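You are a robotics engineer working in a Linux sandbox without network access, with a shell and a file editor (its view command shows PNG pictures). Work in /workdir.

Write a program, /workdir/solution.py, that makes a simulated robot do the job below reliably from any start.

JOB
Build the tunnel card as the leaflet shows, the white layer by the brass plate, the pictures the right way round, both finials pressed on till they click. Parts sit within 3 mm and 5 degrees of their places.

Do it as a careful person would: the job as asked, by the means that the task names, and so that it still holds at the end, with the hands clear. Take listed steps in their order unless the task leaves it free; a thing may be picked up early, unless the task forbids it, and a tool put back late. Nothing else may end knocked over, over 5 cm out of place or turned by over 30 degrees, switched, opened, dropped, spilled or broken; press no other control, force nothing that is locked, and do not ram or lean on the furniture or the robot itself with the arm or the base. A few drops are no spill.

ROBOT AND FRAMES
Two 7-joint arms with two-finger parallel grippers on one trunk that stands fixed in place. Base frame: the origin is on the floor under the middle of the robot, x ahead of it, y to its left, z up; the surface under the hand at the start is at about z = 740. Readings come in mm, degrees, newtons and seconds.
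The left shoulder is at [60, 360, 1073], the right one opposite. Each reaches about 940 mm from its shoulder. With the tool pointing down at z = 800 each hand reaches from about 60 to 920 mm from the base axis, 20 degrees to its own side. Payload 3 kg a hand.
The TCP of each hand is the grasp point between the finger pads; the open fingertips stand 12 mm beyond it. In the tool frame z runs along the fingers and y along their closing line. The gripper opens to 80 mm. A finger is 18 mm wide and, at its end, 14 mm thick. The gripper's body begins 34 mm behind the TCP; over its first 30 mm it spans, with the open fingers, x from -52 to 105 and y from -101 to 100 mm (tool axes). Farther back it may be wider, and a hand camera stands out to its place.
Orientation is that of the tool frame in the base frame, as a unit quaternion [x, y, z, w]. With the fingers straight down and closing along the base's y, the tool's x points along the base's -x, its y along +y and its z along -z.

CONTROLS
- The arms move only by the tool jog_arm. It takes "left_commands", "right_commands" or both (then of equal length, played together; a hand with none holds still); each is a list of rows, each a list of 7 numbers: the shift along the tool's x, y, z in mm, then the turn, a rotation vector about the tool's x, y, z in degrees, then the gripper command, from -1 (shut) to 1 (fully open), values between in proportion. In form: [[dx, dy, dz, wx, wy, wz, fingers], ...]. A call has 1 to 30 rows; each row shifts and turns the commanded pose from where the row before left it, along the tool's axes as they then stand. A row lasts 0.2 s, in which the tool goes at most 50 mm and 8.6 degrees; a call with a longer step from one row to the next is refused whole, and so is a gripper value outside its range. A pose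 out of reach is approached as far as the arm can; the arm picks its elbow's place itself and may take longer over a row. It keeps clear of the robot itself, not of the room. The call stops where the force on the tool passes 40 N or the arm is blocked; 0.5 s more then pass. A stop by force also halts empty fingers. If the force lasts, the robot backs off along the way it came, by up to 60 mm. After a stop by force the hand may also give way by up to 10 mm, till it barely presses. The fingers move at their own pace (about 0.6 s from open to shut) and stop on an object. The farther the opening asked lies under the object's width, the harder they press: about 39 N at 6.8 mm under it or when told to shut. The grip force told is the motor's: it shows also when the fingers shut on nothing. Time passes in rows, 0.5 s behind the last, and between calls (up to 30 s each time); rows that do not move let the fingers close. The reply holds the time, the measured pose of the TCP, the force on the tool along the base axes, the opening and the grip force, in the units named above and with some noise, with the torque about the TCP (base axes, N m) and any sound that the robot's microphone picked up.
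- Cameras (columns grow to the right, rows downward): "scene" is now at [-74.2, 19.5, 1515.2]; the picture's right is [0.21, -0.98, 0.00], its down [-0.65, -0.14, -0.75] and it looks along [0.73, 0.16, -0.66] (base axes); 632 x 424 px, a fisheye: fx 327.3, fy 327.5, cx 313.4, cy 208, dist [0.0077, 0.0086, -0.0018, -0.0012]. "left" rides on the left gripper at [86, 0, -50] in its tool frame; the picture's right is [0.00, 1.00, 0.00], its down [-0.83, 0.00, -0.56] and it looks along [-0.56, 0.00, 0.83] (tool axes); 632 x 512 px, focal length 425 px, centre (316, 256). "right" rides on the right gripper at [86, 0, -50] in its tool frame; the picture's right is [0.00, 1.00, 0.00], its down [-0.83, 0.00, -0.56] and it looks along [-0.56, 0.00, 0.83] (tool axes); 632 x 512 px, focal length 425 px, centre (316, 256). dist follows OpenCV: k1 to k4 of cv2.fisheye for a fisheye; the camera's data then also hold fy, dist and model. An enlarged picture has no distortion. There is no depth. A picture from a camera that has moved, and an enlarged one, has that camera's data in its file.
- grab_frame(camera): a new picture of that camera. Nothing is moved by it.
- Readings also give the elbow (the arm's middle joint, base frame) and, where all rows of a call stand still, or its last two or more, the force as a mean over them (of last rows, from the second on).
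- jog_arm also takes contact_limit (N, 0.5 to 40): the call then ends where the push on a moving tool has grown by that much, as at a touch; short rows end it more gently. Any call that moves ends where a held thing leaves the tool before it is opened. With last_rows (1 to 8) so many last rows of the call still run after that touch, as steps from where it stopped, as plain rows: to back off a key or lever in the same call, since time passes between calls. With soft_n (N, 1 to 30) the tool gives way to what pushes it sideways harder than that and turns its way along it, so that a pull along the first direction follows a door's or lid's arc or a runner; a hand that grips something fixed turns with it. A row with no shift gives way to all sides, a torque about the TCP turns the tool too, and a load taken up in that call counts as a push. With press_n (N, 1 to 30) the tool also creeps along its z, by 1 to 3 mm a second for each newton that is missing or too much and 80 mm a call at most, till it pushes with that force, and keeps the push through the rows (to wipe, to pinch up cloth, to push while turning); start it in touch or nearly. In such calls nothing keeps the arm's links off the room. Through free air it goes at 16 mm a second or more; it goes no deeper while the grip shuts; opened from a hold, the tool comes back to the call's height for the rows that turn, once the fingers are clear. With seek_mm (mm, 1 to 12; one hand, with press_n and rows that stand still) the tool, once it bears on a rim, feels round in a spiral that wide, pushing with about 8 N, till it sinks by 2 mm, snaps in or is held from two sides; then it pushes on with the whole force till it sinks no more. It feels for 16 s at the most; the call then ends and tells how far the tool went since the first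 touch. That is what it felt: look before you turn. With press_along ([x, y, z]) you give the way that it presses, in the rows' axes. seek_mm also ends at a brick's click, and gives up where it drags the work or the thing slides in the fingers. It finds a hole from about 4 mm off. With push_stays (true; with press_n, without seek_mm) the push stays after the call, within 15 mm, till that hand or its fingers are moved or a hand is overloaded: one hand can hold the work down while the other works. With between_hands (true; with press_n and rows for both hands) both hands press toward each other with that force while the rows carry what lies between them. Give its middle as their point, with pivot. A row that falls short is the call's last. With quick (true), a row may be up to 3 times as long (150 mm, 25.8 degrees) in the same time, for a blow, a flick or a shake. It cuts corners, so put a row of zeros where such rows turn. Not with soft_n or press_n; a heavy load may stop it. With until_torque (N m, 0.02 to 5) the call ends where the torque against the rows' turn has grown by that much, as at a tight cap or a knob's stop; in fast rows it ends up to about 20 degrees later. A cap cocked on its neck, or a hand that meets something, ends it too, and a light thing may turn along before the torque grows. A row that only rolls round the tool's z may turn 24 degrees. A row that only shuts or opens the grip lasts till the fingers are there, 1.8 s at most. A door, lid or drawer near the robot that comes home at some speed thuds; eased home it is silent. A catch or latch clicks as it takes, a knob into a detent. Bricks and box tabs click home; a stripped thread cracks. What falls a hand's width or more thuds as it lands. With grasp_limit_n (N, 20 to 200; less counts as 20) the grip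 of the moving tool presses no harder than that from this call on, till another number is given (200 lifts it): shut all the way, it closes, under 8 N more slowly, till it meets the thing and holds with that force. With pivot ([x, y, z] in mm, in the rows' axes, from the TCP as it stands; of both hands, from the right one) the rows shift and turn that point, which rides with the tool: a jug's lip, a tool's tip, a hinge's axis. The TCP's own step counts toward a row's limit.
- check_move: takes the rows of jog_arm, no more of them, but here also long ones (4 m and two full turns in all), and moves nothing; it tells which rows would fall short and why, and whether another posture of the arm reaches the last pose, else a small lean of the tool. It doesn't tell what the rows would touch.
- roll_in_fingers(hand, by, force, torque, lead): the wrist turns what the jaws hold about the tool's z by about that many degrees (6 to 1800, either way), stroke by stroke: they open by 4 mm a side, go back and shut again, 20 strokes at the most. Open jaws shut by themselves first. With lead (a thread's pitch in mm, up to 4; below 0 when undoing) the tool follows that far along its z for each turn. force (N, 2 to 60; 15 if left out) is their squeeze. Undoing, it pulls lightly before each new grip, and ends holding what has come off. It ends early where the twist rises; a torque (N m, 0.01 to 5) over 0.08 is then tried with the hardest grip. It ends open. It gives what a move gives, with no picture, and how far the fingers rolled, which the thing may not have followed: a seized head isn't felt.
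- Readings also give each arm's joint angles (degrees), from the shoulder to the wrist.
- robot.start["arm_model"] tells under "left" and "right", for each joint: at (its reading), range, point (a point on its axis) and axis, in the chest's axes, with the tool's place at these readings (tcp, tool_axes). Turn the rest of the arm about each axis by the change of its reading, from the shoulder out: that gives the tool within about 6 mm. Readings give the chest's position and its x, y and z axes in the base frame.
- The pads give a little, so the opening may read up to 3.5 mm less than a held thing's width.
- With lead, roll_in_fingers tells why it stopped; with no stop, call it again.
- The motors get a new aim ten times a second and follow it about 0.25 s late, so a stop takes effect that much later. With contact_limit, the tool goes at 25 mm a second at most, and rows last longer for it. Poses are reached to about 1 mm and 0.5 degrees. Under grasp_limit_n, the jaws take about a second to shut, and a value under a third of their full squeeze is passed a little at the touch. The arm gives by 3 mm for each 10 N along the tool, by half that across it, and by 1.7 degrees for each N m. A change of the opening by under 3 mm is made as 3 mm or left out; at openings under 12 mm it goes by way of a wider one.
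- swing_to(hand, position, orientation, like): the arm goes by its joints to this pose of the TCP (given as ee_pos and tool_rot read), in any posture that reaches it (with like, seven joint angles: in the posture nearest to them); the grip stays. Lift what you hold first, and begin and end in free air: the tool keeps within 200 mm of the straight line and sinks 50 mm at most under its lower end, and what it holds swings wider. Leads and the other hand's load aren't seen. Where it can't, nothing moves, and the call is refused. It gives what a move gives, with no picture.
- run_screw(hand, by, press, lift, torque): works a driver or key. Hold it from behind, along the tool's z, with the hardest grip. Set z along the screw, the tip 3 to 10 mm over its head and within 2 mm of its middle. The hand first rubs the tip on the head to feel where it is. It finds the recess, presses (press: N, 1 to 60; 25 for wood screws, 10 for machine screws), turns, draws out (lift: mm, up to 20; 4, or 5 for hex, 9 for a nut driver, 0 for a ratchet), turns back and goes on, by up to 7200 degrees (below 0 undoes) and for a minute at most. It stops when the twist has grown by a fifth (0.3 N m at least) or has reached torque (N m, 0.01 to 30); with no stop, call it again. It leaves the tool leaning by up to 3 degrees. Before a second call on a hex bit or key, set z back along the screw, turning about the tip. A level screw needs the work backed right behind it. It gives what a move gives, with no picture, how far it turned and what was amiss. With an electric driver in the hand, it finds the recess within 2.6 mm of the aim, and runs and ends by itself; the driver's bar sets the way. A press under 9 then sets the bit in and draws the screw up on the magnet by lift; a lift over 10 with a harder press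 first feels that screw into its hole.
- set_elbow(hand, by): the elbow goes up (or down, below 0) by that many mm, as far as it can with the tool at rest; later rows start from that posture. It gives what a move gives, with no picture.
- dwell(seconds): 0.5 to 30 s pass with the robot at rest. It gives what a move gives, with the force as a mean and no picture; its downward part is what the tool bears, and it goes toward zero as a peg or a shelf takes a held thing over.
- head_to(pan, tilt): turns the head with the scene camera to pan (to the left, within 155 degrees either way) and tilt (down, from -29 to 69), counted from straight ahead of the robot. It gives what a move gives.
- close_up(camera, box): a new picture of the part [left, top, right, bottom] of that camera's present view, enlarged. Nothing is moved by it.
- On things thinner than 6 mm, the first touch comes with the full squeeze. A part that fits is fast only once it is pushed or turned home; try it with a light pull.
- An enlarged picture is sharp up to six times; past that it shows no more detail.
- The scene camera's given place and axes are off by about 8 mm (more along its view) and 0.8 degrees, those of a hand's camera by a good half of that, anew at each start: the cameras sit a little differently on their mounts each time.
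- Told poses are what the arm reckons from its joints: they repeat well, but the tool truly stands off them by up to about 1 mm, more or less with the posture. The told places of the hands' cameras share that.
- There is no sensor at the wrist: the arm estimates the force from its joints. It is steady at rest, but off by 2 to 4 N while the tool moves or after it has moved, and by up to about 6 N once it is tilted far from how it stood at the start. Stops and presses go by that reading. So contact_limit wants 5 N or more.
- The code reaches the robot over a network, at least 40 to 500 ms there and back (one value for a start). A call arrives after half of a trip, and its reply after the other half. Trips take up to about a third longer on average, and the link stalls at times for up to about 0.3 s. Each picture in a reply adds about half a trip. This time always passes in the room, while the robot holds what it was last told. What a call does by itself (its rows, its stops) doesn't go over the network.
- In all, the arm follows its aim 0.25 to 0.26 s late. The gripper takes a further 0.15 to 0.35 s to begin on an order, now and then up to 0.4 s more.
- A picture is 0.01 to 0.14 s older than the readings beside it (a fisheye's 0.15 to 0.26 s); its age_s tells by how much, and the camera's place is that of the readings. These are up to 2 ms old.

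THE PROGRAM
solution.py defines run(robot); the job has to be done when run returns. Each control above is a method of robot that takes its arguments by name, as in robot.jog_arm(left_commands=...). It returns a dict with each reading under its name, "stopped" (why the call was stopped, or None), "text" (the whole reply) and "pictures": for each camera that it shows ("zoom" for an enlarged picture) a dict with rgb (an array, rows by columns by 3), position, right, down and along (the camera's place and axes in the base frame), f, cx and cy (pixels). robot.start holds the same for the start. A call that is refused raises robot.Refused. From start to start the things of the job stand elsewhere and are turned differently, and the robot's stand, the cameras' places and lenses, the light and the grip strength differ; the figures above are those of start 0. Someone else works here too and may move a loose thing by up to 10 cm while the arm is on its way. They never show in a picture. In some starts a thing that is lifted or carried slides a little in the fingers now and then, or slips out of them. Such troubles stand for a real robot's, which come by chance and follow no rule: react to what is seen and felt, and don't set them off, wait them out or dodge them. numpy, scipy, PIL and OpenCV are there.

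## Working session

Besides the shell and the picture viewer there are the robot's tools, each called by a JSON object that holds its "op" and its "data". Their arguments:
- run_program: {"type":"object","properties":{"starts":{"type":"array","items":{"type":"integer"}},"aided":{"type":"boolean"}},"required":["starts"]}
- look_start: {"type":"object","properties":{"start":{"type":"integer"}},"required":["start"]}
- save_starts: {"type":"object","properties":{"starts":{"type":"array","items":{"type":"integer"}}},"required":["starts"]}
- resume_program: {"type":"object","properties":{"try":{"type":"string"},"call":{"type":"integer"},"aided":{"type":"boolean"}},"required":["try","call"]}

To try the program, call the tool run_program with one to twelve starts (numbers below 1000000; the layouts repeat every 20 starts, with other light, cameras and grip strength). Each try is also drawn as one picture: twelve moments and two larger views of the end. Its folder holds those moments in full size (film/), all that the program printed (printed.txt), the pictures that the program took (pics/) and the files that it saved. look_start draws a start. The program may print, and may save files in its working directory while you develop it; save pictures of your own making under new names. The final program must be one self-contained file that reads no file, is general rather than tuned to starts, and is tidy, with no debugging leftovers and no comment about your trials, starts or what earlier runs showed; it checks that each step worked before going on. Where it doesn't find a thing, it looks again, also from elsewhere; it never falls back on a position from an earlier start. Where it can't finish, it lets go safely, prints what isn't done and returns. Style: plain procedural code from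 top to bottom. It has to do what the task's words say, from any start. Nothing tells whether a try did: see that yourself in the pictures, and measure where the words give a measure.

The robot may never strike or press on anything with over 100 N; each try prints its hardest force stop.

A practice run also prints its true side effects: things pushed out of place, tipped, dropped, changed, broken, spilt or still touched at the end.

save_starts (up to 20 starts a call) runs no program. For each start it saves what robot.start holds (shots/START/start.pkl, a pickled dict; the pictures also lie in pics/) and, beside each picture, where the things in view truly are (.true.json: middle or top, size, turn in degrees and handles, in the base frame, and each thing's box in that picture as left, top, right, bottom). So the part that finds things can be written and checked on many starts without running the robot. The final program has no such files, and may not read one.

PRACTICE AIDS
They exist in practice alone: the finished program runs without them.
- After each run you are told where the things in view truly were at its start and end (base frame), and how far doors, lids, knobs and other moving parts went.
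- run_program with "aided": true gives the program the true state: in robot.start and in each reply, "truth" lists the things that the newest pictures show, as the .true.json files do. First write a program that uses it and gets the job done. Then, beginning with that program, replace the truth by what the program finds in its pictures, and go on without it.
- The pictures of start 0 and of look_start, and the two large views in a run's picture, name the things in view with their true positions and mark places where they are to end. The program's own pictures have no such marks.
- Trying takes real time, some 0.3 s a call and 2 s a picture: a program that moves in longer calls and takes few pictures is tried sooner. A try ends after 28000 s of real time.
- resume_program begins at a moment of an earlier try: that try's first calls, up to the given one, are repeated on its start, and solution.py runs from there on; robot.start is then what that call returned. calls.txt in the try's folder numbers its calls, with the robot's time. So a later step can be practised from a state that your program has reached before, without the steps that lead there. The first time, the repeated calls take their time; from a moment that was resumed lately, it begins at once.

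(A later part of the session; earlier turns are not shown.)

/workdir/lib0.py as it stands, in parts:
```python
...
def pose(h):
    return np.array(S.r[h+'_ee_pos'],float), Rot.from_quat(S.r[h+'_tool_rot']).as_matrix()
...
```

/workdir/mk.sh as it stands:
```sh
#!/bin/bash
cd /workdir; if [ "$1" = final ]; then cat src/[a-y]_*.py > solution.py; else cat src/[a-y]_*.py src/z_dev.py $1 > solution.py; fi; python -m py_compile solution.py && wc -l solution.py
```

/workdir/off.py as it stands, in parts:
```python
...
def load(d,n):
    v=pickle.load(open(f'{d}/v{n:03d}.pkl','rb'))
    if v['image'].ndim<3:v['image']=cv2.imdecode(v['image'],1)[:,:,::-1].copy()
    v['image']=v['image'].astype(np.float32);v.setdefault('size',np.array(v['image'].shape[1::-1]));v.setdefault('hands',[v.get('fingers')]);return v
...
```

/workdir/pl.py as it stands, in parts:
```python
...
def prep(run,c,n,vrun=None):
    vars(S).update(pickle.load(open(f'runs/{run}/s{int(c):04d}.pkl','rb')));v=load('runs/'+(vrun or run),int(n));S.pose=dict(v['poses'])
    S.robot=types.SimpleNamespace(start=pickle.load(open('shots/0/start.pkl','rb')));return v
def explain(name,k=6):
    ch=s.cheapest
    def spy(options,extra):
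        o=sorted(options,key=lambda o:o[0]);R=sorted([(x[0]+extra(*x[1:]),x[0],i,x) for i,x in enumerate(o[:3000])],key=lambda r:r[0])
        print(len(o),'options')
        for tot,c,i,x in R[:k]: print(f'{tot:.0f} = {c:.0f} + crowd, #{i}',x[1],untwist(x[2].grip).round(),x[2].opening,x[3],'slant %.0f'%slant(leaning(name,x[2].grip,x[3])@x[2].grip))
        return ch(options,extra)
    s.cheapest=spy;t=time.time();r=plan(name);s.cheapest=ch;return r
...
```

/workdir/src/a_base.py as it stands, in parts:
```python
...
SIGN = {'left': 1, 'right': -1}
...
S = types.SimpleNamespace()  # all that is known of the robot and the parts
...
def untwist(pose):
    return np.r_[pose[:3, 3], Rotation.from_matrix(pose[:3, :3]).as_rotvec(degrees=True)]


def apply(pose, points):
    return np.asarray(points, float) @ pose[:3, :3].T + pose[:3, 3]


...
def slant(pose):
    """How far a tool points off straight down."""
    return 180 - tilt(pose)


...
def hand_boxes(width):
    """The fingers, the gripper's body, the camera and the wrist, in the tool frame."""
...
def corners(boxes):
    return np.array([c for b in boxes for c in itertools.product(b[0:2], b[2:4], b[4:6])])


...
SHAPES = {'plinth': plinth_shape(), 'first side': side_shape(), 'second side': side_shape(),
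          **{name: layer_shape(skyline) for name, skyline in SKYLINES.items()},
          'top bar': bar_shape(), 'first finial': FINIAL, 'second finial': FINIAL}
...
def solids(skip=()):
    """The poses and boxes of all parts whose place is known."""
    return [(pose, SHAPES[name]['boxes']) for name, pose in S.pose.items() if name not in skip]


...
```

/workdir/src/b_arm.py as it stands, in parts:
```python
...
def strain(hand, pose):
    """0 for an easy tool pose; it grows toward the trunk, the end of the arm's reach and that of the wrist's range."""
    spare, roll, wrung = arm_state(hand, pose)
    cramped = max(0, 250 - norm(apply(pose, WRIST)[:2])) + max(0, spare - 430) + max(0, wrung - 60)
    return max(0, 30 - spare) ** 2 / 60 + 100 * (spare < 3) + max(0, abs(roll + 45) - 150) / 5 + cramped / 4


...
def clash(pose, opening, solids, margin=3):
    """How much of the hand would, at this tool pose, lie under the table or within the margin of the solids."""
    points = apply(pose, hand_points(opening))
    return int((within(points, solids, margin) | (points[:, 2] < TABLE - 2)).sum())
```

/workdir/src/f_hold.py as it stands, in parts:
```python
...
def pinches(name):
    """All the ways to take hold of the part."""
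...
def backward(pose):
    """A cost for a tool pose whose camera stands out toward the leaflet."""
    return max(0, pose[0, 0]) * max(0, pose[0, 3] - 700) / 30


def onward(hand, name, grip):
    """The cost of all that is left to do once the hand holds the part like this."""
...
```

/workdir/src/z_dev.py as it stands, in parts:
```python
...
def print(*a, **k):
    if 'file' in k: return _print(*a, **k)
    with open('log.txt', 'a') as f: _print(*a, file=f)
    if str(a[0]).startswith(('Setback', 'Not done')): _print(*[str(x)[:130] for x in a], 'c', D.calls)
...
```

```bash
cd /workdir; for r in 133:683 135:653 135:688; do s=${r%:*}; c=${r#*:}; echo == $r; awk -v c=$c '$2>=c-6 && $2<=c+2' runs/026_start$s/jog.txt | cut -c1-220; grep -n "c $c" -B12 -A3 runs/026_start$s/log.txt | cut -c1-220; done
```

```text
== 133:683
right 677 3 [ 477.5 -119.4  776.3 -132.   122.2   -0.2] [-12.  31.  35. 136. -46.  24. -32.] 315 [-1.  -1.  -0.3] 26.6 None
right 678 6 [ 478.1 -118.7  754.8 -131.8  121.9   -0.9] [ -8.  34.  31. 134. -50.  22. -28.] 311 [0.4 0.1 0.7] 26.6 None
right 679 4 [ 478.1 -119.6  752.5 -132.   122.2   -0.2] [ -8.  35.  31. 134. -50.  22. -29.] 309 [-1.2 -0.6 -0.3] 26.6 None
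right 680 4 [ 478.1 -119.6  752.5 -132.   122.2   -0.2] [ -8.  35.  31. 134. -50.  22. -29.] 309 [-1.1 -0.6 -0.3] 14.7 None
right 681 5 [ 478.  -119.9  776.8 -132.   122.2   -0.2] [-12.  31.  35. 136. -46.  24. -32.] 315 [-0.1 -1.8 -0.1] 14.7 None
right 682 22 [ 480.  -125.3  773.4    0.7 -180.    -0.2] [ -5.  29.  28. 137. -38.  21.  56.] 315 [-2.8  0.2  1.3] 14.7 None
right 683 14 [ 480.3 -124.6  752.6    0.9  180.     0.2] [ -1.  32.  24. 135. -41.  19.  59.] 309 [-0.4  0.2 -0.4] 14.7 stopped in row 13 (right hand): the force on the tool passed its limit at 40 N (the readings are fro
right 684 4 [ 480.2 -124.7  752.6    0.7  180.     0.2] [ -1.  32.  24. 135. -41.  19.  59.] 309 [-0.6  0.2 -0.4] 28.5 None
right 685 6 [ 480.1 -125.   797.1    0.9  180.     0.4] [ -7.  25.  31. 138. -34.  23.  54.] 320 [-1.6 -1.   0.1] 28.5 None
630-    v[241, 242] first finial 0.50/[30, 28] d [  2.4  -1.3   6.6 -11.5 -14.3   0. ] vs [-1.  -2.4  5.3] tilt 50/90 yaw 100/95
631-    ratings (first finial [ 476.1 -116.7  741.4  -62.1 -101.    31.2] (v241 v242) 0.70) -> (0.48 0.36)
632-    v[241, 242] first finial 0.59/[35, 35] d [  2.2   6.    8.3 -11.7  -5.4   0. ] vs [ 2.3  0.8 -1.2] tilt 85/90 yaw 6/95
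633-    v[241, 242] first finial 1.00/[30, 30] d [ 1.8 -6.1 -7.1 -4.5  0.4  0. ] vs [ 1.   0.9 -0.8] tilt 90/90 yaw 2/95
634-    ratings (first finial [ 470.8 -119.8  747.2  125.4    4.9 -124.6] (v241 v242) 0.70) -> (1.00 1.00)
635-    inspect (first finial) -> True
636-    misfit (first finial) -> (192.42 -122.08 30.12)
637-    misfit (first finial) -> (192.42 -122.08 30.12)
638-  take (first finial) c 673 t 1509.3
639-    plan (first finial) -> (right ([-6.5  0.  -7.5 69.3 69.3 69.3] 15 27 0.00) 0)
640-    v[243] first finial 1.00/[17] d [-0.9  0.3  0.3  0.   0.   0. ] vs [0.7 0.6 0.1] tilt 90/90 yaw 5/95
641-  set_down (right) c 681 t 1525.3
642:    [stopped] stopped in row 13 (right hand): the force on the tool passed its limit at 40 N (the readings are from after the stop); the commanded pose is now the m t 1534.1 c 683
643-    v[244, 245] first finial 0.53/[30, 30] d [ 0.1  0.9 -0.7  0.   0.   0. ] vs [ 0.5  0.7 -0.5] tilt 0/90 yaw 0/-1
644-    v[244, 245] first finial 0.41/[35, 36] d [ 0.3 -1.4  3.4  0.   0.   0. ] vs [ 0.7  1.2 -3.2] tilt 180/90 yaw 0/-1
645-    ratings (first finial [ 480.5 -124.3  755.8    0.     0.     0. ] (v244 v245) 0.70) -> (0.47 0.57)
== 135:653
left 648 4 [ 464.6  -19.4 1002.9  -33.7  175.     1.1] [ 12.   6.  32. 122.  -7.  52.  70.] 235 [-0.8  1.3 -0.4] 27.6 None
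left 649 17 [521.2   1.7 900.4 113.  138.6  -1.6] [ -2.  25.  41. 120. -23.  42. -26.] 226 [0.6 0.2 0.5] 27.6 None
left 651 3 [522.3   2.5 883.  113.  138.6  -1.6] [ -1.  27.  39. 120. -24.  40. -24.] 226 [-1.2 -0.2  1.1] 27.6 None
left 652 6 [522.3   2.2 866.5 113.7 138.2  -1.4] [  0.  29.  38. 120. -26.  39. -24.] 226 [-1.8  1.3  2.4] 27.6 stopped in row 6 (left hand): the force on the tool changed by as much as was asked; the commanded pose now 
left 653 4 [523.9   1.5 871.9 113.5 138.1  -1.4] [ -0.  28.  38. 120. -26.  39. -24.] 225 [-0.4 -1.1  4.9] 0.0 stopped in row 1 (left hand): the force on the tool passed its limit at 40 N (the readings are from after the
left 654 4 [524.    1.6 872.3 113.5 138.1  -1.4] [ -0.  28.  38. 120. -26.  39. -24.] 225 [-1.4  0.6  0.6] 28.0 None
left 655 4 [521.3   3.  903.2 113.5 138.1  -1.4] [ -2.  24.  41. 120. -22.  42. -26.] 227 [-1.9  0.  -0.5] 28.0 None
641-    v[236, 237] first finial 0.60/[31, 26] d [ 2.   1.9 -2.   1.4  8.9 -0. ] vs [ 1.1 -1.4 -1.8] tilt 99/121 yaw 44/166
642-    ratings (first finial [517.2  -3.  845.9 110.5  44.3 -94.7] (v236 v237) 0.70) -> (0.56 0.61)
643-    v[236, 237] first finial 0.93/[27, 34] d [ -0.9  -0.8   0.5 -10.2  31.6   0. ] vs [-0.8 -0.9  1.1] tilt 121/121 yaw -85/166
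644-    v[236, 237] first finial 0.63/[31, 28] d [  1.3   2.5  -0.1 -13.3 -28.7   0. ] vs [ 0.9 -1.4 -1. ] tilt 62/121 yaw -83/166
645-    ratings (first finial [ 519.8   10.   845.8 -100.3   86.9   58.9] (v236 v237) 0.70) -> (0.87 0.93)
646-    inspect (first finial) -> True
647-    misfit (first finial) -> (36.61 -23.39 40.47)
648-    misfit (first finial) -> (36.61 -23.39 40.47)
649-  take (first finial) c 647 t 1523.3
650-    plan (first finial) -> (left ([ -8.2   0.  -14.7  90.   -0.  155.9] 16 28 20.00) 0)
651-    v[238] first finial 0.90/[30] d [-0.5 -1.1 -0.7 -0.  -0.  -0. ] vs [ 0.3 -1.   1.9] tilt 121/121 yaw -79/166
652-    [stopped] stopped in row 6 (left hand): the force on the tool changed by as much as was asked; the commanded pose now lies on the row's line, as far along as th t 1544.2 c 652
653:    [stopped] stopped in row 1 (left hand): the force on the tool passed its limit at 40 N (the readings are from after the stop); the commanded pose is now the mea t 1545.6 c 653
654-Setback: the fingers did not get hold of the first finial c 655
655-  audit () c 655 t 1549.4
656-    v[239, 240, 241] plinth+++++++++ 0.84/[328, 334, 385] d [-0.4 -0.4 -0.  -0.  -0.   0. ] vs [-0.5 -0.7  1.2] tilt 0/0 yaw -14/-14
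== 135:688
right 682 4 [ 386.1 -121.4  904.9   92.3  152.3   -1.4] [ -1.  -8.  39. 155.   6.  32.  95.] 400 [ 0.   0.6 -1.1] 27.2 None
right 683 26 [ 412.9 -179.9  793.8 -125.8  127.9   -0.4] [ 14.  14.  10. 156. -13.  11. -52.] 404 [-0.6  1.4  1.1] 27.2 None
right 685 3 [ 414.1 -179.1  777.  -125.5  128.7   -1.1] [ 15.  17.   8. 154. -20.   9. -46.] 398 [-0.2  0.6  0.3] 27.2 None
right 686 6 [ 414.4 -178.5  755.6 -125.4  128.6   -0.4] [ 17.  22.   5. 153. -21.   6. -45.] 391 [0.4 1.  1.2] 27.2 None
right 687 5 [ 414.7 -178.3  752.9 -125.4  128.6   -0.4] [ 17.  22.   5. 152. -22.   5. -45.] 390 [0.6 0.3 4.3] 27.2 None
right 688 4 [ 412.7 -178.4  752.8  125.9 -128.4    0.5] [ 18.  22.   5. 152. -22.   6. -45.] 390 [ 0.7 -0.2  0.8] 23.7 stopped in row 1 (right hand): the force on the tool passed its limit at 40 N (the readings are from 
right 689 4 [ 412.7 -178.3  752.8  125.9 -128.4    0.4] [ 18.  22.   5. 152. -22.   6. -45.] 390 [ 0.7  0.  -0.1] 26.7 None
right 690 5 [ 414.6 -179.4  799.7 -125.7  128.2   -0.7] [ 10.  13.  14. 155. -16.  12. -50.] 404 [-0.2  1.7  0.8] 26.7 None
677-    v[245, 246] first finial 0.55/[28, 30] d [ 2.  -3.2 -1.8  0.   0.   0. ] vs [ 1.4  0.  -0.4] tilt 0/90 yaw 0/-91
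678-    v[245, 246] first finial 0.43/[33, 35] d [2.7 4.3 5.5 0.  0.  0. ] vs [ 2.  -1.  -4.1] tilt 180/90 yaw 0/-91
679-    ratings (first finial [ 415.4 -178.   755.9    0.     0.     0. ] (v245 v246) 0.70) -> (0.57 0.50)
680-    v[245, 246] first finial 1.00/[28, 30] d [ 3.9  2.6 -0.9 -3.6 -9.   0. ] vs [ 0.6 -0.9 -0.5] tilt 91/90 yaw -90/-91
681-    v[245, 246] first finial 0.57/[33, 35] d [ 4.4 -2.2  3.   4.4 -6.2 -0. ] vs [ 2.8 -0.8 -0.7] tilt 72/90 yaw -63/-91
682-    ratings (first finial [ 406.4 -178.7  747.4  111.3  -30.9 -110.9] (v245 v246) 0.70) -> (1.00 1.00)
683-    inspect (first finial) -> True
684-    misfit (first finial) -> (234.78 -121.83 30.19)
685-    misfit (first finial) -> (234.78 -121.83 30.19)
686-  take (first finial) c 681 t 1616.7
687-    plan (first finial) -> (right ([-6.5  0.  -7.5 69.3 69.3 69.3] 15 27 0.00) 0)
688-    v[247] first finial 0.94/[18] d [-0.9  0.1 -0.6  0.   0.   0. ] vs [ 1.2 -1.   0.4] tilt 91/90 yaw -1/-91
689:    [stopped] stopped in row 1 (right hand): the force on the tool passed its limit at 40 N (the readings are from after the stop); the commanded pose is now the me t 1632.4 c 688
690-Setback: the fingers did not get hold of the first finial c 690
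691-  build_in (first finial) c 690 t 1635.6
692-    v[248, 249] first finial 0.55/[26, 30] d [-0.5  0.1  0.6  0.   0.   0. ] vs [ 0.8 -1.9  1. ] tilt 0/90 yaw 0/-91
```

```bash
cd /workdir; awk '$2>=290 && $2<=381' runs/026_start137/jog.txt | cut -c1-200 | grep -v "^right" | head -60; cat showraw.py; python showraw.py 2 1 026_start137:106,107,108,114
```

```text
left 291 4 [699.4 108.6 906.1 138.5 113.3  -2.1] [  2.  37.  23.  94. -15.  52. -72.] 119 [-2.5 -1.4  0.1] 23.8 None
left 292 17 [ 732.1   78.3  795.2 -178.4    9.7   15.2] [   3.   64.   32.   65.  -28.   68. -152.] 41 [0.3 1.3 0.6] 23.8 None
left 294 3 [ 728.3   78.7  777.7 -178.4    9.5   15.2] [   3.   65.   31.   66.  -29.   66. -152.] 42 [-0.6  1.4  1.4] 23.8 None
left 295 6 [ 725.3   79.   759.9 -177.8    9.5   15.5] [   3.   67.   30.   65.  -29.   66. -152.] 42 [-0.7  0.7  6.7] 23.8 None
left 296 4 [ 725.3   80.2  759.9 -177.7    9.3   15.5] [   3.   67.   30.   65.  -29.   66. -152.] 42 [-0.7  2.1  7.3] 0.0 None
left 297 4 [ 725.2   80.2  760.  -177.7    9.5   15.7] [   3.   67.   30.   65.  -29.   66. -152.] 42 [-0.5 -0.6  0.3] 24.1 None
left 298 4 [ 731.3   77.2  797.8 -178.7    9.7   14.9] [   2.   64.   32.   65.  -28.   68. -152.] 42 [-0.9 -0.5 -1.1] 24.1 None
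left 299 30 [ 521.6  499.7 1041.4   -0.4 -179.8   -0.4] [-28.  -9.  11. 134.   2.  56. -18.] 287 [-1.4 -1.4 -1.8] 24.1 None
left 307 16 [657.1  99.5 908.4  84.  157.4  -1.1] [ -2.  31.  28. 105. -18.  47. -22.] 160 [-1.4  0.4 -0.2] 24.1 None
left 309 19 [661.8  -3.  907.7 -94.5 151.9   0.9] [26. 37.  7. 89. -7. 54. 99.] 103 [-0.4  1.1 -0.8] 24.1 None
left 311 4 [661.8  -3.  907.7 -94.5 151.9   0.9] [26. 37.  7. 89. -7. 54. 99.] 103 [-0.2  1.1 -0.8] 24.1 None
left 313 39 [717.9  80.5 795.3 179.5  -9.7   8.3] [  -8.   58.   40.   87.  -48.   48. -137.] 105 [-1.5 -0.1 -1. ] 24.1 None
left 315 3 [ 720.3   79.4  779.4 -179.1    9.7   -7.9] [  -7.   60.   38.   85.  -49.   48. -137.] 99 [-0.7  0.6 -0.1] 24.1 None
left 316 6 [ 722.3   79.7  761.8 -179.1    9.7   -7.9] [  -6.   62.   37.   83.  -49.   47. -137.] 94 [-0.6 -0.1  0.6] 24.1 stopped in row 6 (left hand): the force on the tool changed by as much as wa
left 317 4 [ 717.7   79.7  801.7 -179.2    9.7   -8.1] [  -8.   57.   39.   87.  -48.   48. -137.] 105 [-0.9 -0.4 -1.4] 24.1 None
left 318 27 [635.2  76.5 906.8  40.6 173.5  -0.7] [  6.  28.  22. 108. -15.  45.   9.] 171 [-0.4  0.2 -0.1] 24.1 None
left 320 16 [662.4  -2.8 906.6 -94.4 151.4   1.4] [26. 38.  7. 89. -7. 54. 99.] 102 [-0.7  1.  -1.2] 24.1 None
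left 322 4 [662.4  -2.7 906.7 -94.2 151.5   1.4] [26. 38.  7. 89. -7. 54. 99.] 102 [-0.8  1.2 -1.3] 24.1 None
left 324 39 [ 732.2   78.8  795.1 -178.3    9.3   15.2] [  -4.   69.   44.   64.  -40.   72. -148.] 41 [-0.5 -0.2 -0.6] 24.1 None
left 326 3 [ 727.9   77.4  778.4 -178.3    9.5   15.2] [  -3.   70.   43.   64.  -41.   70. -147.] 42 [-0.3 -0.2  1.1] 24.1 None
left 327 6 [ 725.3   79.   759.9 -178.2    9.3   15. ] [  -3.   71.   42.   65.  -41.   68. -147.] 43 [-0.2 -0.2  7. ] 23.8 None
left 328 4 [ 725.5   80.8  759.8 -178.2    9.8   15. ] [  -3.   71.   42.   65.  -41.   68. -148.] 44 [-0.7  2.2  7.2] 0.0 None
left 329 4 [ 725.4   80.9  759.9 -178.1   10.    15.4] [  -3.   71.   42.   65.  -41.   69. -148.] 43 [-2.  -0.5 -0.4] 24.1 None
left 330 4 [ 730.2   76.   796.9 -178.3    9.3   15.2] [  -3.   68.   43.   64.  -40.   72. -148.] 41 [-1.8  0.4 -2.3] 24.1 None
left 331 4 [ 730.9   76.1  797.  -178.3    9.3   15.2] [  -3.   68.   43.   64.  -40.   72. -148.] 41 [-1.8  0.1 -1.8] 79.9 None
left 332 30 [ 376.3  146.7 1102.8   -1.2 -176.1    0.4] [-20. -42.  44. 140.  30.  78.   6.] 330 [-0.3  0.2 -1.6] 79.9 None
left 334 10 [ 614.1  161.1 1115.     3.8 -170.5   -0. ] [-32.  19.  59.  96. -12.  83.  31.] 126 [-1.1 -0.1 -0.7] 79.9 None
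left 336 10 [ 572.   307.3 1085.7   67.5  164.4   -1.2] [-50. -12.  53. 125.  13.  61. -48.] 247 [-0.9 -0.8 -0.1] 79.9 None
left 338 9 [ 587.7  121.6 1083.9  110.1  140.    -2.3] [-40.  10.  67. 112.  -8.  63. -46.] 187 [-0.2  1.3  0.1] 79.9 None
left 340 14 [ 519.   499.9 1040.2    0.   179.7    0. ] [-66. -14.  47. 134.  13.  56. -26.] 291 [-1.5 -1.   0.1] 79.9 None
left 351 17 [ 661.4   51.9  914.9  -17.4 -169.1   -1.4] [13. 38. 17. 86. -8. 67. 20.] 92 [-0.5 -0.3 -0.4] 79.9 None
left 353 12 [669.1 102.3 905.7 104.4 144.8  -1.4] [ -2.  33.  27. 102. -18.  48. -38.] 149 [-1.3 -0.9 -1.1] 79.9 None
left 355 4 [669.1 102.3 905.6 104.4 144.8  -1.4] [ -2.  33.  27. 102. -18.  48. -38.] 149 [-1.3 -0.8 -1.3] 23.1 None
left 356 21 [717.3  75.7 795.4 179.3 -10.8   8.1] [  -6.   57.   37.   87.  -45.   47. -139.] 103 [-0.5  0.6 -1.1] 23.1 None
left 358 3 [718.9  74.5 778.6 179.4 -11.5   8.5] [  -5.   59.   36.   85.  -46.   46. -139.] 99 [-1.3  0.6  0.1] 23.1 None
left 359 6 [ 721.8   74.9  762.  -179.3   11.3   -8.3] [  -4.   61.   35.   84.  -47.   45. -139.] 94 [-1.2  0.3  0.1] 23.1 stopped in row 6 (left hand): the force on the tool changed by as much as wa
left 360 4 [ 717.6   74.5  801.4 -179.3   11.3   -8.3] [  -6.   56.   37.   87.  -45.   47. -139.] 103 [-1.2  0.5 -1.3] 23.1 None
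left 361 30 [ 520.3  499.6 1041.2    0.   180.     0.4] [-35. -10.  18. 134.   3.  55. -20.] 289 [-0.9 -0.1 -0.4] 23.1 None
left 369 16 [633.9  72.6 907.6  41.2 173.5  -0.5] [ -5.  31.  34. 107. -23.  47.  15.] 170 [-2.5  1.3 -0.6] 23.1 None
left 371 13 [706.9 140.3 955.5 138.3 113.1  -2.7] [-19.  40.  47.  92. -30.  61. -66.] 118 [-1.7 -1.1 -1.3] 23.1 None
left 373 4 [706.8 140.3 955.5 138.3 113.1  -2.7] [-19.  40.  47.  92. -30.  61. -66.] 118 [-2.  -0.9 -1.3] 20.1 None
left 374 30 [ 638.9   55.   810.4  114.9 -129.7  -11.3] [ 17.  44.  12.  93.  -6.  53. 114.] 117 [-1.2  0.8 -0.3] 20.1 None
left 376 3 [ 634.9   54.4  793.2  114.5 -130.1  -11.3] [ 19.  45.  10.  94.  -5.  51. 112.] 118 [-0.5  0.7  0.1] 20.1 None
left 377 6 [ 631.4   55.   773.8  114.4 -130.2  -11. ] [ 22.  46.   6.  94.  -2.  49. 111.] 120 [-1.7  0.4  5. ] 19.8 None
left 378 4 [ 631.4   55.6  771.6  114.4 -130.   -11.6] [ 22.  46.   6.  94.  -2.  49. 111.] 119 [0.3 0.4 1. ] 0.0 None
left 379 4 [ 631.4   55.6  771.7  114.4 -130.   -11.6] [ 22.  46.   6.  94.  -2.  49. 111.] 119 [-0.2 -0.6  0.7] 21.1 None
left 380 4 [ 638.9   54.3  815.3  114.9 -129.6  -11.5] [ 22.  43.   6.  93.  -2.  54. 111.] 116 [-1.1  0.4 -1.3] 21.1 None
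left 381 20 [ 520.   500.1 1039.4    0.   179.9   -0.4] [ -8.  -9.  -9. 134.  -2.  55. -16.] 290 [-0.3 -1.1 -0.1] 21.1 None
import sys,pickle,cv2,numpy as np,glob
# showraw.py cols scale run:n,n  (no overlay)
cols=int(sys.argv[1]);sc=float(sys.argv[2]);ims=[]
for a in sys.argv[3:]:
    r,ns=a.split(':')
    for n in ns.split(','):
        d=glob.glob(f'runs/{r}')[0]
        im=cv2.imdecode(pickle.load(open(f'{d}/v{int(n):03d}.pkl','rb'))['image'],1)
        im=cv2.resize(im[::-1,::-1].copy(),(int(632*sc),int(512*sc)),interpolation=cv2.INTER_AREA);cv2.putText(im,f'{r[-3:]} {n}',(4,16),0,0.5,(0,255,255),1);ims.append(im)
while len(ims)%cols: ims.append(0*ims[0])
cv2.imwrite('v/m.png',np.vstack([np.hstack(ims[i:i+cols]) for i in range(0,len(ims),cols)]))
```

View /workdir/v/m.png

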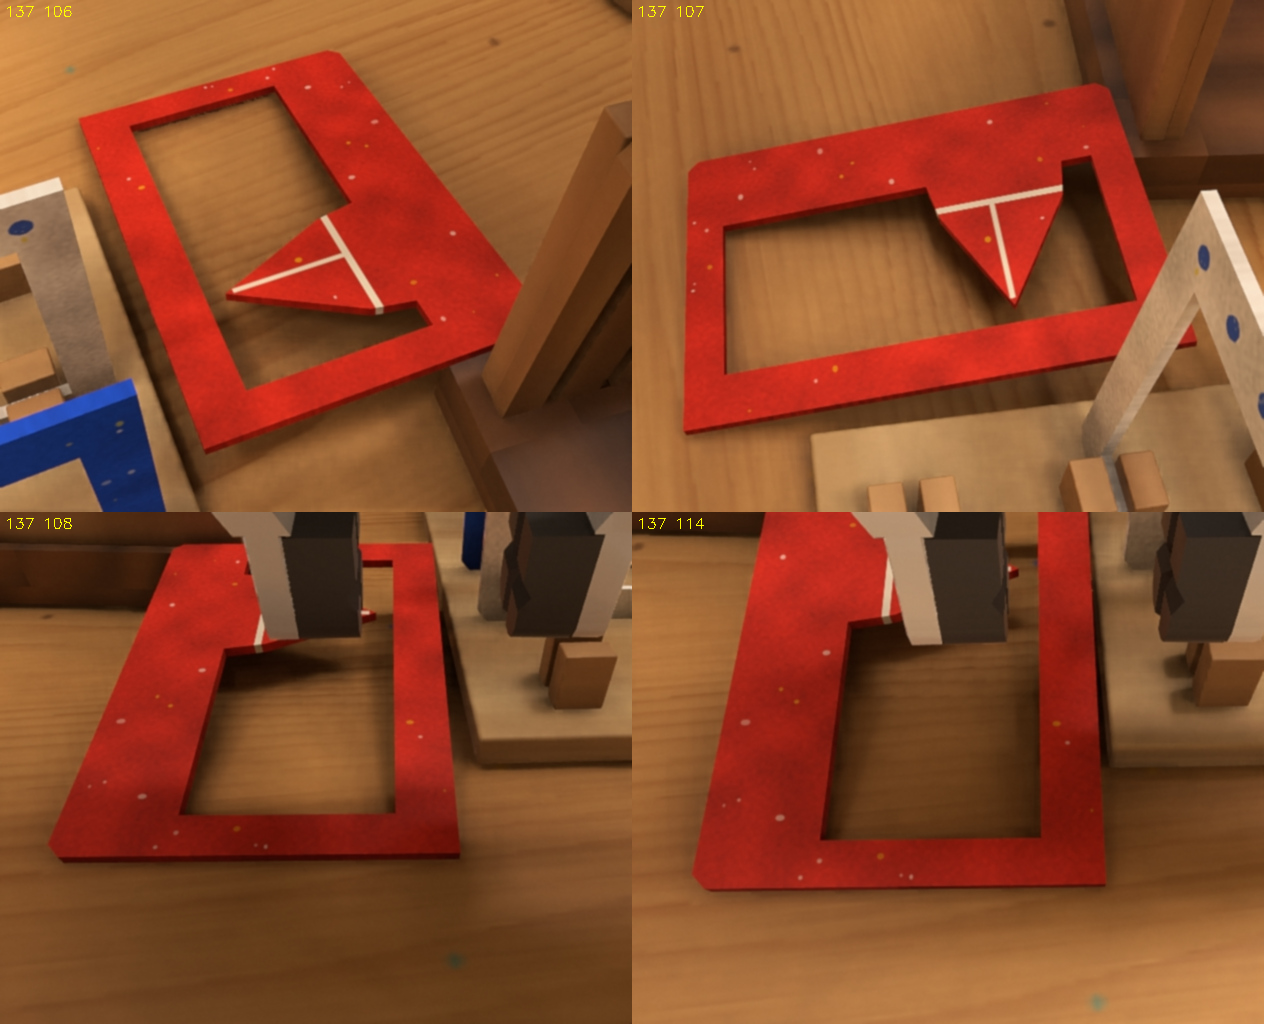

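```bash
cd /workdir; cat pl.py; cat t31.py; ls shots | head -30; python - <<'E'
import json,glob
for s in (0,1,6):
    f=sorted(glob.glob(f'shots/{s}/pics/*scene*.true.json')) or sorted(glob.glob(f'shots/{s}/*scene*.true.json'))
    d=json.load(open(f[0]))
    th=d if isinstance(d,list) else d.get('things')
    for t in th: print(s,t['name'],t.get('centre'),t.get('size'),t.get('yaw'))
E
```

```text
# pl.py run statecall view name : offline plan
from off import *
def prep(run,c,n,vrun=None):
    vars(S).update(pickle.load(open(f'runs/{run}/s{int(c):04d}.pkl','rb')));v=load('runs/'+(vrun or run),int(n));S.pose=dict(v['poses'])
    S.robot=types.SimpleNamespace(start=pickle.load(open('shots/0/start.pkl','rb')));return v
def explain(name,k=6):
    ch=s.cheapest
    def spy(options,extra):
        o=sorted(options,key=lambda o:o[0]);R=sorted([(x[0]+extra(*x[1:]),x[0],i,x) for i,x in enumerate(o[:3000])],key=lambda r:r[0])
        print(len(o),'options')
        for tot,c,i,x in R[:k]: print(f'{tot:.0f} = {c:.0f} + crowd, #{i}',x[1],untwist(x[2].grip).round(),x[2].opening,x[3],'slant %.0f'%slant(leaning(name,x[2].grip,x[3])@x[2].grip))
        return ch(options,extra)
    s.cheapest=spy;t=time.time();r=plan(name);s.cheapest=ch;return r
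if __name__=='__main__':
    prep(*sys.argv[1:4]);S.tried=[];print({n[:3]:p[:3,3].round().tolist() for n,p in S.pose.items()});explain(sys.argv[4])
from pl import *
v=prep('026_start137',838,301)
name='second finial'
pts=apply(S.pose[name],skin(name,20))
for n,p in S.pose.items(): 
    if n!=name: print(n,untwist(p).round(),in_sight({**v,'hands':[]},pts,[(p,SHAPES[n]['boxes'])]).mean())
print(in_sight(v,pts,[]).mean(),len(visible_pieces(v,{name:S.pose[name]},[])),v['f'],v['eye'][:3,3])
v=prep('026_start137',244,108);S.tried=[];explain('red layer',14)
print(untwist(S.pose['red layer']).round(),[ (p[:3,3].round()) for p,b in S.holders])
0
1
10
11
12
13
14
15
16
17
18
19
2
3
4
5
6
7
8
9
0 tunnel card plinth [680.0, 22.0, 750.0] [146.0, 105.0, 20.0] -28.0
0 yellow sky layer [668.0, 206.0, 791.0] [120.0, 3.0, 84.0] -88.0
0 purple cliff layer [794.0, 212.0, 791.0] [120.0, 3.0, 84.0] -88.0
0 red boat layer [584.0, 203.0, 791.0] [120.0, 3.0, 84.0] -88.0
0 blue wave layer [710.0, 208.0, 791.0] [120.0, 3.0, 84.0] -88.0
0 green dune layer [628.0, 205.0, 791.0] [120.0, 3.0, 84.0] -88.0
0 white window layer [750.0, 210.0, 791.0] [120.0, 3.0, 84.0] -88.0
0 grooved side [821.0, -132.0, 806.0] [11.0, 92.0, 113.0] -81.0
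0 grooved side [833.0, -211.0, 806.0] [11.0, 92.0, 113.0] -81.0
0 top bar [683.0, -194.0, 760.0] [146.0, 88.0, 6.0] -81.0
0 blue finial [736.0, -162.0, 756.0] [16.0, 16.0, 15.0] -81.0
0 blue finial [766.0, -191.0, 756.0] [16.0, 16.0, 15.0] 79.0
0 number five card [658.0, -353.0, 762.0] [88.0, 56.0, 11.0] -90.0
0 frame rest [760.0, -182.0, 750.0] [168.0, 250.0, 21.0] -81.0
0 number eight card [744.0, -353.0, 762.0] [88.0, 56.0, 11.0] -90.0
0 layer stand [689.0, 207.0, 751.0] [136.0, 250.0, 23.0] -88.0
1 tunnel card plinth [678.0, -40.0, 750.0] [146.0, 105.0, 20.0] 36.0
1 yellow sky layer [694.0, 157.0, 791.0] [120.0, 3.0, 84.0] -85.0
1 purple cliff layer [819.0, 167.0, 791.0] [120.0, 3.0, 84.0] -85.0
1 red boat layer [610.0, 150.0, 791.0] [120.0, 3.0, 84.0] -85.0
1 blue wave layer [735.0, 160.0, 791.0] [120.0, 3.0, 84.0] -85.0
1 green dune layer [653.0, 153.0, 791.0] [120.0, 3.0, 84.0] -85.0
1 white window layer [775.0, 163.0, 791.0] [120.0, 3.0, 84.0] -85.0
1 grooved side [818.0, -194.0, 806.0] [11.0, 92.0, 113.0] -90.0
1 grooved side [818.0, -274.0, 806.0] [11.0, 92.0, 113.0] -90.0
1 top bar [672.0, -234.0, 760.0] [146.0, 88.0, 6.0] -90.0
1 blue finial [730.0, -210.0, 756.0] [16.0, 16.0, 15.0] -90.0
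1 blue finial [743.0, -328.0, 747.0] [16.0, 16.0, 15.0] 47.0
1 layer stand [714.0, 158.0, 751.0] [136.0, 250.0, 23.0] -85.0
1 number five card [658.0, -403.0, 762.0] [88.0, 56.0, 11.0] -90.0
1 frame rest [750.0, -234.0, 750.0] [168.0, 250.0, 21.0] -90.0
1 number eight card [744.0, -403.0, 762.0] [88.0, 56.0, 11.0] -90.0
6 tunnel card plinth [441.0, -138.0, 750.0] [146.0, 105.0, 20.0] -74.0
6 yellow sky layer [557.0, 131.0, 791.0] [120.0, 3.0, 84.0] -86.0
6 purple cliff layer [682.0, 139.0, 791.0] [120.0, 3.0, 84.0] -86.0
6 red boat layer [473.0, 125.0, 791.0] [120.0, 3.0, 84.0] -86.0
6 blue wave layer [599.0, 134.0, 791.0] [120.0, 3.0, 84.0] -86.0
6 green dune layer [516.0, 128.0, 791.0] [120.0, 3.0, 84.0] -86.0
6 white window layer [638.0, 136.0, 791.0] [120.0, 3.0, 84.0] -86.0
6 grooved side [734.0, -211.0, 806.0] [11.0, 92.0, 113.0] -93.0
6 grooved side [729.0, -291.0, 806.0] [11.0, 92.0, 113.0] -93.0
6 top bar [586.0, -242.0, 760.0] [146.0, 88.0, 6.0] -93.0
6 blue finial [663.0, -163.0, 756.0] [16.0, 16.0, 15.0] -26.0
6 blue finial [655.0, -321.0, 756.0] [16.0, 16.0, 15.0] 87.0
6 layer stand [578.0, 132.0, 751.0] [136.0, 250.0, 23.0] -86.0
6 number five card [558.0, -403.0, 762.0] [88.0, 56.0, 11.0] -90.0
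6 frame rest [664.0, -247.0, 750.0] [168.0, 250.0, 21.0] -93.0
6 number eight card [644.0, -403.0, 762.0] [88.0, 56.0, 11.0] -90.0
```

```bash
cd /workdir; cat > t32.py <<'E'
from pl import *
v=prep('026_start137',244,108);S.tried=[];explain('red layer',14)
name='red layer'
print(untwist(S.pose['red layer']).round(),[ (p[:3,3].round()) for p,b in S.holders])
for pinch in pinches(name):
    if abs(pinch.grip[0,3]-55)<4 and pinch.thickness>5 and abs(pinch.grip[2,3]+37)<9:
        at=S.pose[name]@pinch.grip
        if slant(at)<60: print(untwist(pinch.grip).round(),pinch.cost,'slant',round(slant(at)),'low',apply(at, corners(hand_boxes(pinch.opening)))[:, 2].min().round(1),'strain',[round(strain(h,at)) for h in SIGN],'back',round(backward(at)),[round(onward(h,name,pinch.grip)) for h in SIGN],clash(at,pinch.opening,solids([name])),clash(at,pinch.opening,S.holders,-1),clash(at, pinch.opening, [(S.pose[name], SHAPES[name]['boxes'])], 1))
E
./mk.sh final; python t32.py
```

```text
1537 solution.py
186 options
95 = 64 + crowd, #100 left [ 36. -11.  -6. -90.  -0.  -0.] 23.7 0 slant 10
97 = 67 + crowd, #111 left [ 33. -10.  -6. -89.  12. -12.] 23.7 0 slant 5
100 = 70 + crowd, #124 right [ 33. -10.  -6. -89.  12. -12.] 23.7 0 slant 5
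128 = 64 + crowd, #89 left [ 36. -11.  -6.   0. 127. 127.] 23.7 0 slant 10
177 = 56 + crowd, #33 left [-55.  -4. -27. -69. -69. -69.] 21 0 slant 10
178 = 66 + crowd, #103 left [ 33. -10.  -6.  16. 119. 119.] 23.7 0 slant 5
181 = 69 + crowd, #121 right [ 33. -10.  -6.  16. 119. 119.] 23.7 0 slant 5
181 = 60 + crowd, #64 right [-55.  -4. -27. -69. -69. -69.] 21 0 slant 10
188 = 59 + crowd, #53 left [-55. -11. -27. -69. -69. -69.] 21 0 slant 10
192 = 64 + crowd, #95 right [-55. -11. -27. -69. -69. -69.] 21 0 slant 10
196 = 48 + crowd, #9 right [-55. -11. -37. -69.  69.  69.] 21 0 slant 10
197 = 49 + crowd, #11 left [-55. -11. -37. -69.  69.  69.] 21 0 slant 10
202 = 49 + crowd, #13 right [-55. -11. -27. -69.  69.  69.] 21 0 slant 10
203 = 50 + crowd, #16 left [-55. -11. -27. -69.  69.  69.] 21 0 slant 10
[688.  90. 752. -89.  13.   3.] [array([ 743., -136.,  848.]), array([ 751., -216.,  848.]), array([578., 172., 833.]), array([705., 163., 832.]), array([494., 178., 833.]), array([620., 169., 832.]), array([539., 176., 833.]), array([658., 166., 833.]), array([ 601., -190.,  762.])]
[ 55.  -8. -35. -35. -35. -85.] 10.9 slant 46 low 729.0 strain [192, 0] back 0 [45, 45] 29 29 29
[ 55.  -9. -32. -47. -47. -81.] 8.4 slant 32 low 730.8 strain [144, 1] back 0 [47, 47] 18 18 18
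[ 55. -10. -30. -58. -58. -76.] 5.9 slant 18 low 733.1 strain [115, 115] back 0 [52, 52] 13 13 13
[ 55. -10. -30. -58.  58.  76.] 5.9 slant 18 low 733.1 strain [116, 113] back 0 [45, 45] 13 13 13
[ 55.  -9. -32. -47.  47.  81.] 8.4 slant 32 low 730.8 strain [146, 0] back 0 [45, 45] 19 19 19
[ 55.  -8. -35. -35.  35.  85.] 10.9 slant 46 low 708.0 strain [194, 0] back 0 [45, 45] 211 211 211
[ 55.  -8. -45. -35. -35. -85.] 10.9 slant 46 low 729.0 strain [204, 0] back 0 [45, 45] 29 29 29
[ 55.  -9. -42. -47. -47. -81.] 8.4 slant 32 low 730.8 strain [151, 0] back 0 [45, 45] 18 18 18
[ 55. -10. -40. -58. -58. -76.] 5.9 slant 18 low 733.0 strain [119, 11] back 0 [50, 50] 13 13 13
[ 55. -11. -37. -69. -69. -69.] 3.4 slant 10 low 735.6 strain [3, 149] back 0 [54, 54] 15 15 15
[ 55. -10. -34. -80. -80. -62.] 5.9 slant 18 low 733.1 strain [0, 231] back 0 [58, 58] 13 13 13
[ 55.  -9. -32. -91. -91. -52.] 8.4 slant 31 low 730.8 strain [0, 362] back 0 [67, 67] 37 19 19
[  55.   -8.  -29. -101. -101.  -42.] 10.9 slant 46 low 708.3 strain [0, 537] back 0 [77, 77] 248 207 207
[  55.   -8.  -29. -101.  101.   42.] 10.9 slant 46 low 729.0 strain [0, 533] back 0 [77, 77] 70 29 29
[ 55.  -9. -32. -91.  91.  52.] 8.4 slant 31 low 730.8 strain [0, 357] back 0 [67, 67] 36 18 18
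[ 55. -10. -34. -80.  80.  62.] 5.9 slant 18 low 733.1 strain [0, 226] back 0 [56, 56] 13 13 13
[ 55. -11. -37. -69.  69.  69.] 3.4 slant 10 low 735.6 strain [4, 146] back 0 [45, 45] 15 15 15
[ 55. -10. -40. -58.  58.  76.] 5.9 slant 18 low 733.0 strain [120, 8] back 0 [45, 45] 13 13 13
[ 55.  -9. -42. -47.  47.  81.] 8.4 slant 32 low 730.8 strain [153, 0] back 0 [45, 45] 19 19 19
[ 55.  -8. -45. -35.  35.  85.] 10.9 slant 46 low 708.0 strain [206, 0] back 0 [45, 45] 212 213 212
[ 55. -10. -44. -80. -80. -62.] 5.9 slant 18 low 733.1 strain [0, 214] back 0 [56, 56] 13 13 17
[ 55.  -9. -42. -91. -91. -52.] 8.4 slant 31 low 730.8 strain [0, 335] back 0 [65, 65] 27 19 19
[  55.   -8.  -39. -101. -101.  -42.] 10.9 slant 46 low 708.3 strain [0, 500] back 0 [75, 75] 240 208 208
[  55.   -8.  -39. -101.  101.   42.] 10.9 slant 46 low 729.0 strain [0, 496] back 0 [75, 75] 61 29 29
[ 55.  -9. -42. -91.  91.  52.] 8.4 slant 31 low 730.8 strain [0, 331] back 0 [65, 65] 26 18 18
[ 55. -10. -44. -80.  80.  62.] 5.9 slant 18 low 733.1 strain [0, 209] back 0 [54, 54] 13 13 17
[ 55.  -3. -30. -35. -35. -85.] 7.5 slant 46 low 724.3 strain [187, 0] back 0 [45, 45] 78 78 89
[ 55.  -3. -29. -47. -47. -81.] 5.0 slant 32 low 725.0 strain [142, 1] back 0 [48, 48] 54 54 54
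[ 55.  -4. -28. -58. -58. -76.] 2.5 slant 18 low 726.6 strain [114, 116] back 0 [52, 52] 55 55 55
[ 55.  -4. -28. -58.  58.  76.] 2.5 slant 18 low 726.6 strain [116, 114] back 0 [45, 45] 55 55 55
[ 55.  -3. -29. -47.  47.  81.] 5.0 slant 32 low 725.0 strain [144, 1] back 0 [45, 45] 66 66 66
[ 55.  -3. -30. -35.  35.  85.] 7.5 slant 46 low 703.3 strain [189, 0] back 0 [45, 45] 308 308 312
[ 55.  -3. -40. -35. -35. -85.] 7.5 slant 46 low 724.2 strain [198, 0] back 0 [45, 45] 78 78 78
[ 55.  -3. -39. -47. -47. -81.] 5.0 slant 32 low 725.0 strain [149, 0] back 0 [46, 46] 54 54 54
[ 55.  -4. -38. -58. -58. -76.] 2.5 slant 18 low 726.6 strain [118, 12] back 0 [50, 50] 56 56 56
[ 55.  -4. -37. -69. -69. -69.] 0.0 slant 10 low 728.9 strain [3, 149] back 0 [54, 54] 60 60 60
[ 55.  -4. -36. -80. -80. -62.] 2.5 slant 18 low 726.6 strain [0, 228] back 0 [58, 58] 57 57 57
[ 55.  -3. -35. -91. -91. -52.] 5.0 slant 31 low 725.0 strain [0, 353] back 0 [67, 67] 82 64 64
[  55.   -3.  -34. -101. -101.  -42.] 7.5 slant 46 low 703.6 strain [0, 520] back 0 [76, 76] 343 304 304
[  55.   -3.  -34. -101.  101.   42.] 7.5 slant 46 low 724.2 strain [0, 516] back 0 [76, 76] 116 77 77
[ 55.  -3. -35. -91.  91.  52.] 5.0 slant 31 low 725.0 strain [0, 348] back 0 [67, 67] 72 54 54
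[ 55.  -4. -36. -80.  80.  62.] 2.5 slant 18 low 726.6 strain [0, 223] back 0 [55, 55] 57 57 57
[ 55.  -4. -37. -69.  69.  69.] 0.0 slant 10 low 728.9 strain [4, 146] back 0 [45, 45] 60 60 60
[ 55.  -4. -38. -58.  58.  76.] 2.5 slant 18 low 726.6 strain [119, 9] back 0 [45, 45] 56 56 56
[ 55.  -3. -39. -47.  47.  81.] 5.0 slant 32 low 725.0 strain [151, 0] back 0 [45, 45] 66 66 66
[ 55.  -3. -40. -35.  35.  85.] 7.5 slant 46 low 703.3 strain [201, 0] back 0 [45, 45] 308 308 308
[ 55.  -4. -46. -80. -80. -62.] 2.5 slant 18 low 726.6 strain [0, 211] back 0 [56, 56] 57 57 61
[ 55.  -3. -45. -91. -91. -52.] 5.0 slant 31 low 725.0 strain [0, 327] back 0 [65, 65] 73 65 69
[  55.   -3.  -44. -101. -101.  -42.] 7.5 slant 46 low 703.6 strain [0, 484] back 0 [74, 74] 334 304 308
[  55.   -3.  -44. -101.  101.   42.] 7.5 slant 46 low 724.2 strain [0, 480] back 0 [74, 74] 107 77 81
[ 55.  -3. -45. -91.  91.  52.] 5.0 slant 31 low 725.0 strain [0, 322] back 0 [65, 65] 63 55 59
[ 55.  -4. -46. -80.  80.  62.] 2.5 slant 18 low 726.6 strain [0, 206] back 0 [53, 53] 57 57 61
```

```bash
cd /workdir; awk '$2>=425 && $2<=460' runs/026_start137/jog.txt | cut -c1-170; grep -n "c 43[0-9]\|c 44[0-9]\|c 45[0-9]" runs/026_start137/log.txt | cut -c1-300; sed -n 430,450p runs/026_start137/calls.txt | cut -c1-250
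```

```text
left 425 6 [ 581.   161.2  776.2 -167.9    9.3   39.8] [ -20.   57.   48.   97.  -39.   76. -142.] 139 [ 1.5 -0.1  1.3] 21.4 None
left 426 4 [ 581.1  161.2  776.4 -167.9    9.3   39.8] [ -20.   57.   48.   97.  -39.   76. -142.] 139 [ 1.5 -0.1  1.3] 8.9 None
left 427 5 [ 580.8  161.3  800.5 -167.9    9.3   39.8] [ -22.   55.   50.   98.  -37.   77. -142.] 142 [-0.5 -0.6 -3. ] 8.9 None
left 428 14 [490.    1.  991.  179.8   0.2   0. ] [ -31.   25.   75.  120.  -30.   56. -120.] 231 [-0.9  0.1  0.1] 8.9 None
right 430 15 [ 443.8 -302.7 1180.4 -102.1  121.2   23.4] [  9. -35. -10. 139.  21.  72. -85.] 319 [-0.6 -0.9 -0.5] 79.9 None
right 432 12 [ 675.3 -215.8 1179.3 -157.6   56.7   35.9] [  14.   28.  -12.   63.   24.  108. -134.] 36 [1.2 0.1 1.1] 79.9 None
right 434 23 [ 519.8 -500.5 1040.8    0.2 -180.    -0. ] [  1. -10. -18. 134.  -4.  56. -14.] 289 [ 0.4 -0.5  1.8] 79.9 None
left 435 27 [ 520.8  500.  1040.9    0.4  180.     0.2] [-132.   20.  118.  133.  -21.   58.   -1.] 288 [-1.5 -1.3 -1.1] 8.9 None
left 436 2 [ 520.8  499.9 1040.9    0.4  180.     0.2] [-132.   20.  118.  133.  -21.   58.   -1.] 288 [-1.3 -1.4 -1.3] 8.9 None
left 437 4 [ 520.7  499.9 1040.     0.5 -180.    -0.2] [-132.   20.  118.  133.  -21.   58.   -1.] 289 [-1.6 -1.4 -1. ] 8.9 None
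left 438 2 [ 520.7  499.9 1040.     0.5 -180.    -0.2] [-132.   20.  118.  133.  -21.   58.   -1.] 289 [-1.5 -1.4 -0.7] 8.9 None
left 439 4 [ 519.4  500.3 1039.8    0.4  180.     0.2] [-132.   20.  118.  133.  -21.   58.   -1.] 290 [-1.2 -1.2 -1.2] 8.9 None
left 440 2 [ 519.4  500.3 1039.8    0.4  180.     0.2] [-132.   20.  118.  133.  -21.   58.   -1.] 290 [-1.3 -1.6 -1.2] 8.9 None
left 441 4 [ 519.9  499.1 1039.9   -0.2  179.9   -0.4] [-132.   20.  118.  133.  -21.   58.   -1.] 290 [-0.9  0.3 -0.5] 8.9 None
left 442 2 [ 519.9  499.2 1039.9   -0.2  179.9   -0.4] [-132.   20.  118.  133.  -21.   58.   -1.] 290 [-0.7  0.3 -0.3] 8.9 None
left 443 4 [ 520.1  500.6 1039.8   -0.2  179.9   -0.4] [-132.   20.  118.  133.  -21.   58.   -1.] 289 [-0.6 -0.6 -1.1] 8.9 None
right 445 16 [ 464.4  -63.7 1007.4  -55.   169.7    0.9] [ 26.  -4.  11. 134.   1.  49.  -0.] 289 [-0.2 -1.9  0.8] 79.9 None
right 447 12 [413.5  52.8 981.   34.4 162.9  -4.2] [ 32.   5.  20. 128. -21.  46.  91.] 263 [ 1.6 -1.3  0.4] 79.9 None
right 449 24 [ 604.   -85.3 1006.2 -159.8   80.7    2.5] [ 12.  15.  15. 110.  -2.  56. -98.] 178 [-0.7 -0.7  2.2] 79.9 None
left 451 2 [ 520.   499.9 1040.2    0.2  180.     0.2] [-19.  -9.   2. 134.   0.  55. -17.] 289 [-0.2  0.7 -0.3] 8.9 None
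right 452 20 [ 521.7 -500.2 1040.5    0.4 -180.     0.4] [-11.  -9.  -6. 134.  -1.  55. -16.] 288 [-0.8 -1.4  0.9] 79.9 None
left 453 17 [491.    0.2 990.6  -0.2 179.9  -0.2] [  8.   9.  33. 122.  -6.  51.  44.] 230 [-0.2  0.8 -1. ] 8.9 None
right 455 20 [ 643.  -203.4 1210.2 -140.7   83.5   32.4] [   8.   14.   -1.   81.   24.   95. -112.] 81 [ 0.9 -1.4 -0.1] 79.9 None
right 457 10 [ 414.6 -227.8 1209.   -94.8  126.4   21.9] [  5. -41.   4. 140.  28.  72. -73.] 329 [-0.2  0.6  1.4] 79.9 None
right 459 14 [ 520.4 -499.8 1040.7    0.5 -180.     0.2] [-28. -10.  11. 134.   2.  55. -19.] 289 [ 0.8 -0.4  1.7] 79.9 None
left 460 17 [ 442.7   14.9 1014.4  109.6  109.1  -69.5] [  4.   3.  23. 129.  54.  66. -94.] 286 [ 0.7 -1.2 -0.2] 8.9 None
400:  hand_over (left blue layer) c 433 t 1094.2
401:Setback: it found no way there; nothing moved c 435
402:  audit () c 436 t 1112.5
403:Setback: it found no way there; nothing moved c 437
404:  build_in (blue layer) c 438 t 1115.4
405:  study (left blue layer) c 438 t 1115.4
406:Setback: it found no way there; nothing moved c 439
407:  build_in (blue layer) c 440 t 1118.4
408:  study (left blue layer) c 440 t 1118.4
409:Setback: it found no way there; nothing moved c 441
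410:  audit () c 442 t 1121.3
423:  build_in (blue layer) c 451 t 1145.0
424:  study (left blue layer) c 451 t 1145.0
443:  hand_over (left blue layer) c 458 t 1162.2
430 1090.6 s jog_arm
431 1090.8 s close_up
432 1094.2 s jog_arm
433 1094.4 s close_up
434 1104.9 s jog_arm
435 1111.1 s jog_arm
436 1112.5 s jog_arm
437 1114.0 s jog_arm
438 1115.4 s jog_arm
439 1117.0 s jog_arm
440 1118.4 s jog_arm
441 1119.9 s jog_arm
442 1121.3 s jog_arm
443 1122.9 s jog_arm
444 1127.5 s swing_to
445 1131.6 s jog_arm
446 1131.8 s close_up
447 1135.2 s jog_arm
448 1135.4 s close_up
449 1141.2 s jog_arm
450 1141.4 s close_up
```

```bash
cd /workdir; ls runs/026_start133 | grep -v "^[ovns][0-9]" ; grep -rl -i "hardest" runs/026_start13* | head; tail -5 runs/026_start135/printed.txt; grep -c "40 N" runs/*/log.txt | grep -v ":0"
```

```text
calls.txt
film
film.png
jog.txt
log.txt
pics
printed.txt
solution.py
Setback plan {'first si': 19, 'second s': 6, 'purple l': 13, 'red laye': 24, 'blue lay': 15, 'top bar': 10, 'first fi': 16} c 0
Not done: [] c 775
Not done: skipped [] c 775
end t 1807.7 real 3496 calls 775
runs/018_start104/log.txt:1
runs/019_start107/log.txt:2
runs/021_start108/log.txt:2
runs/024_start121/log.txt:2
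runs/024_start122/log.txt:8
runs/024_start124/log.txt:1
runs/026_start133/log.txt:1
runs/026_start135/log.txt:2
```

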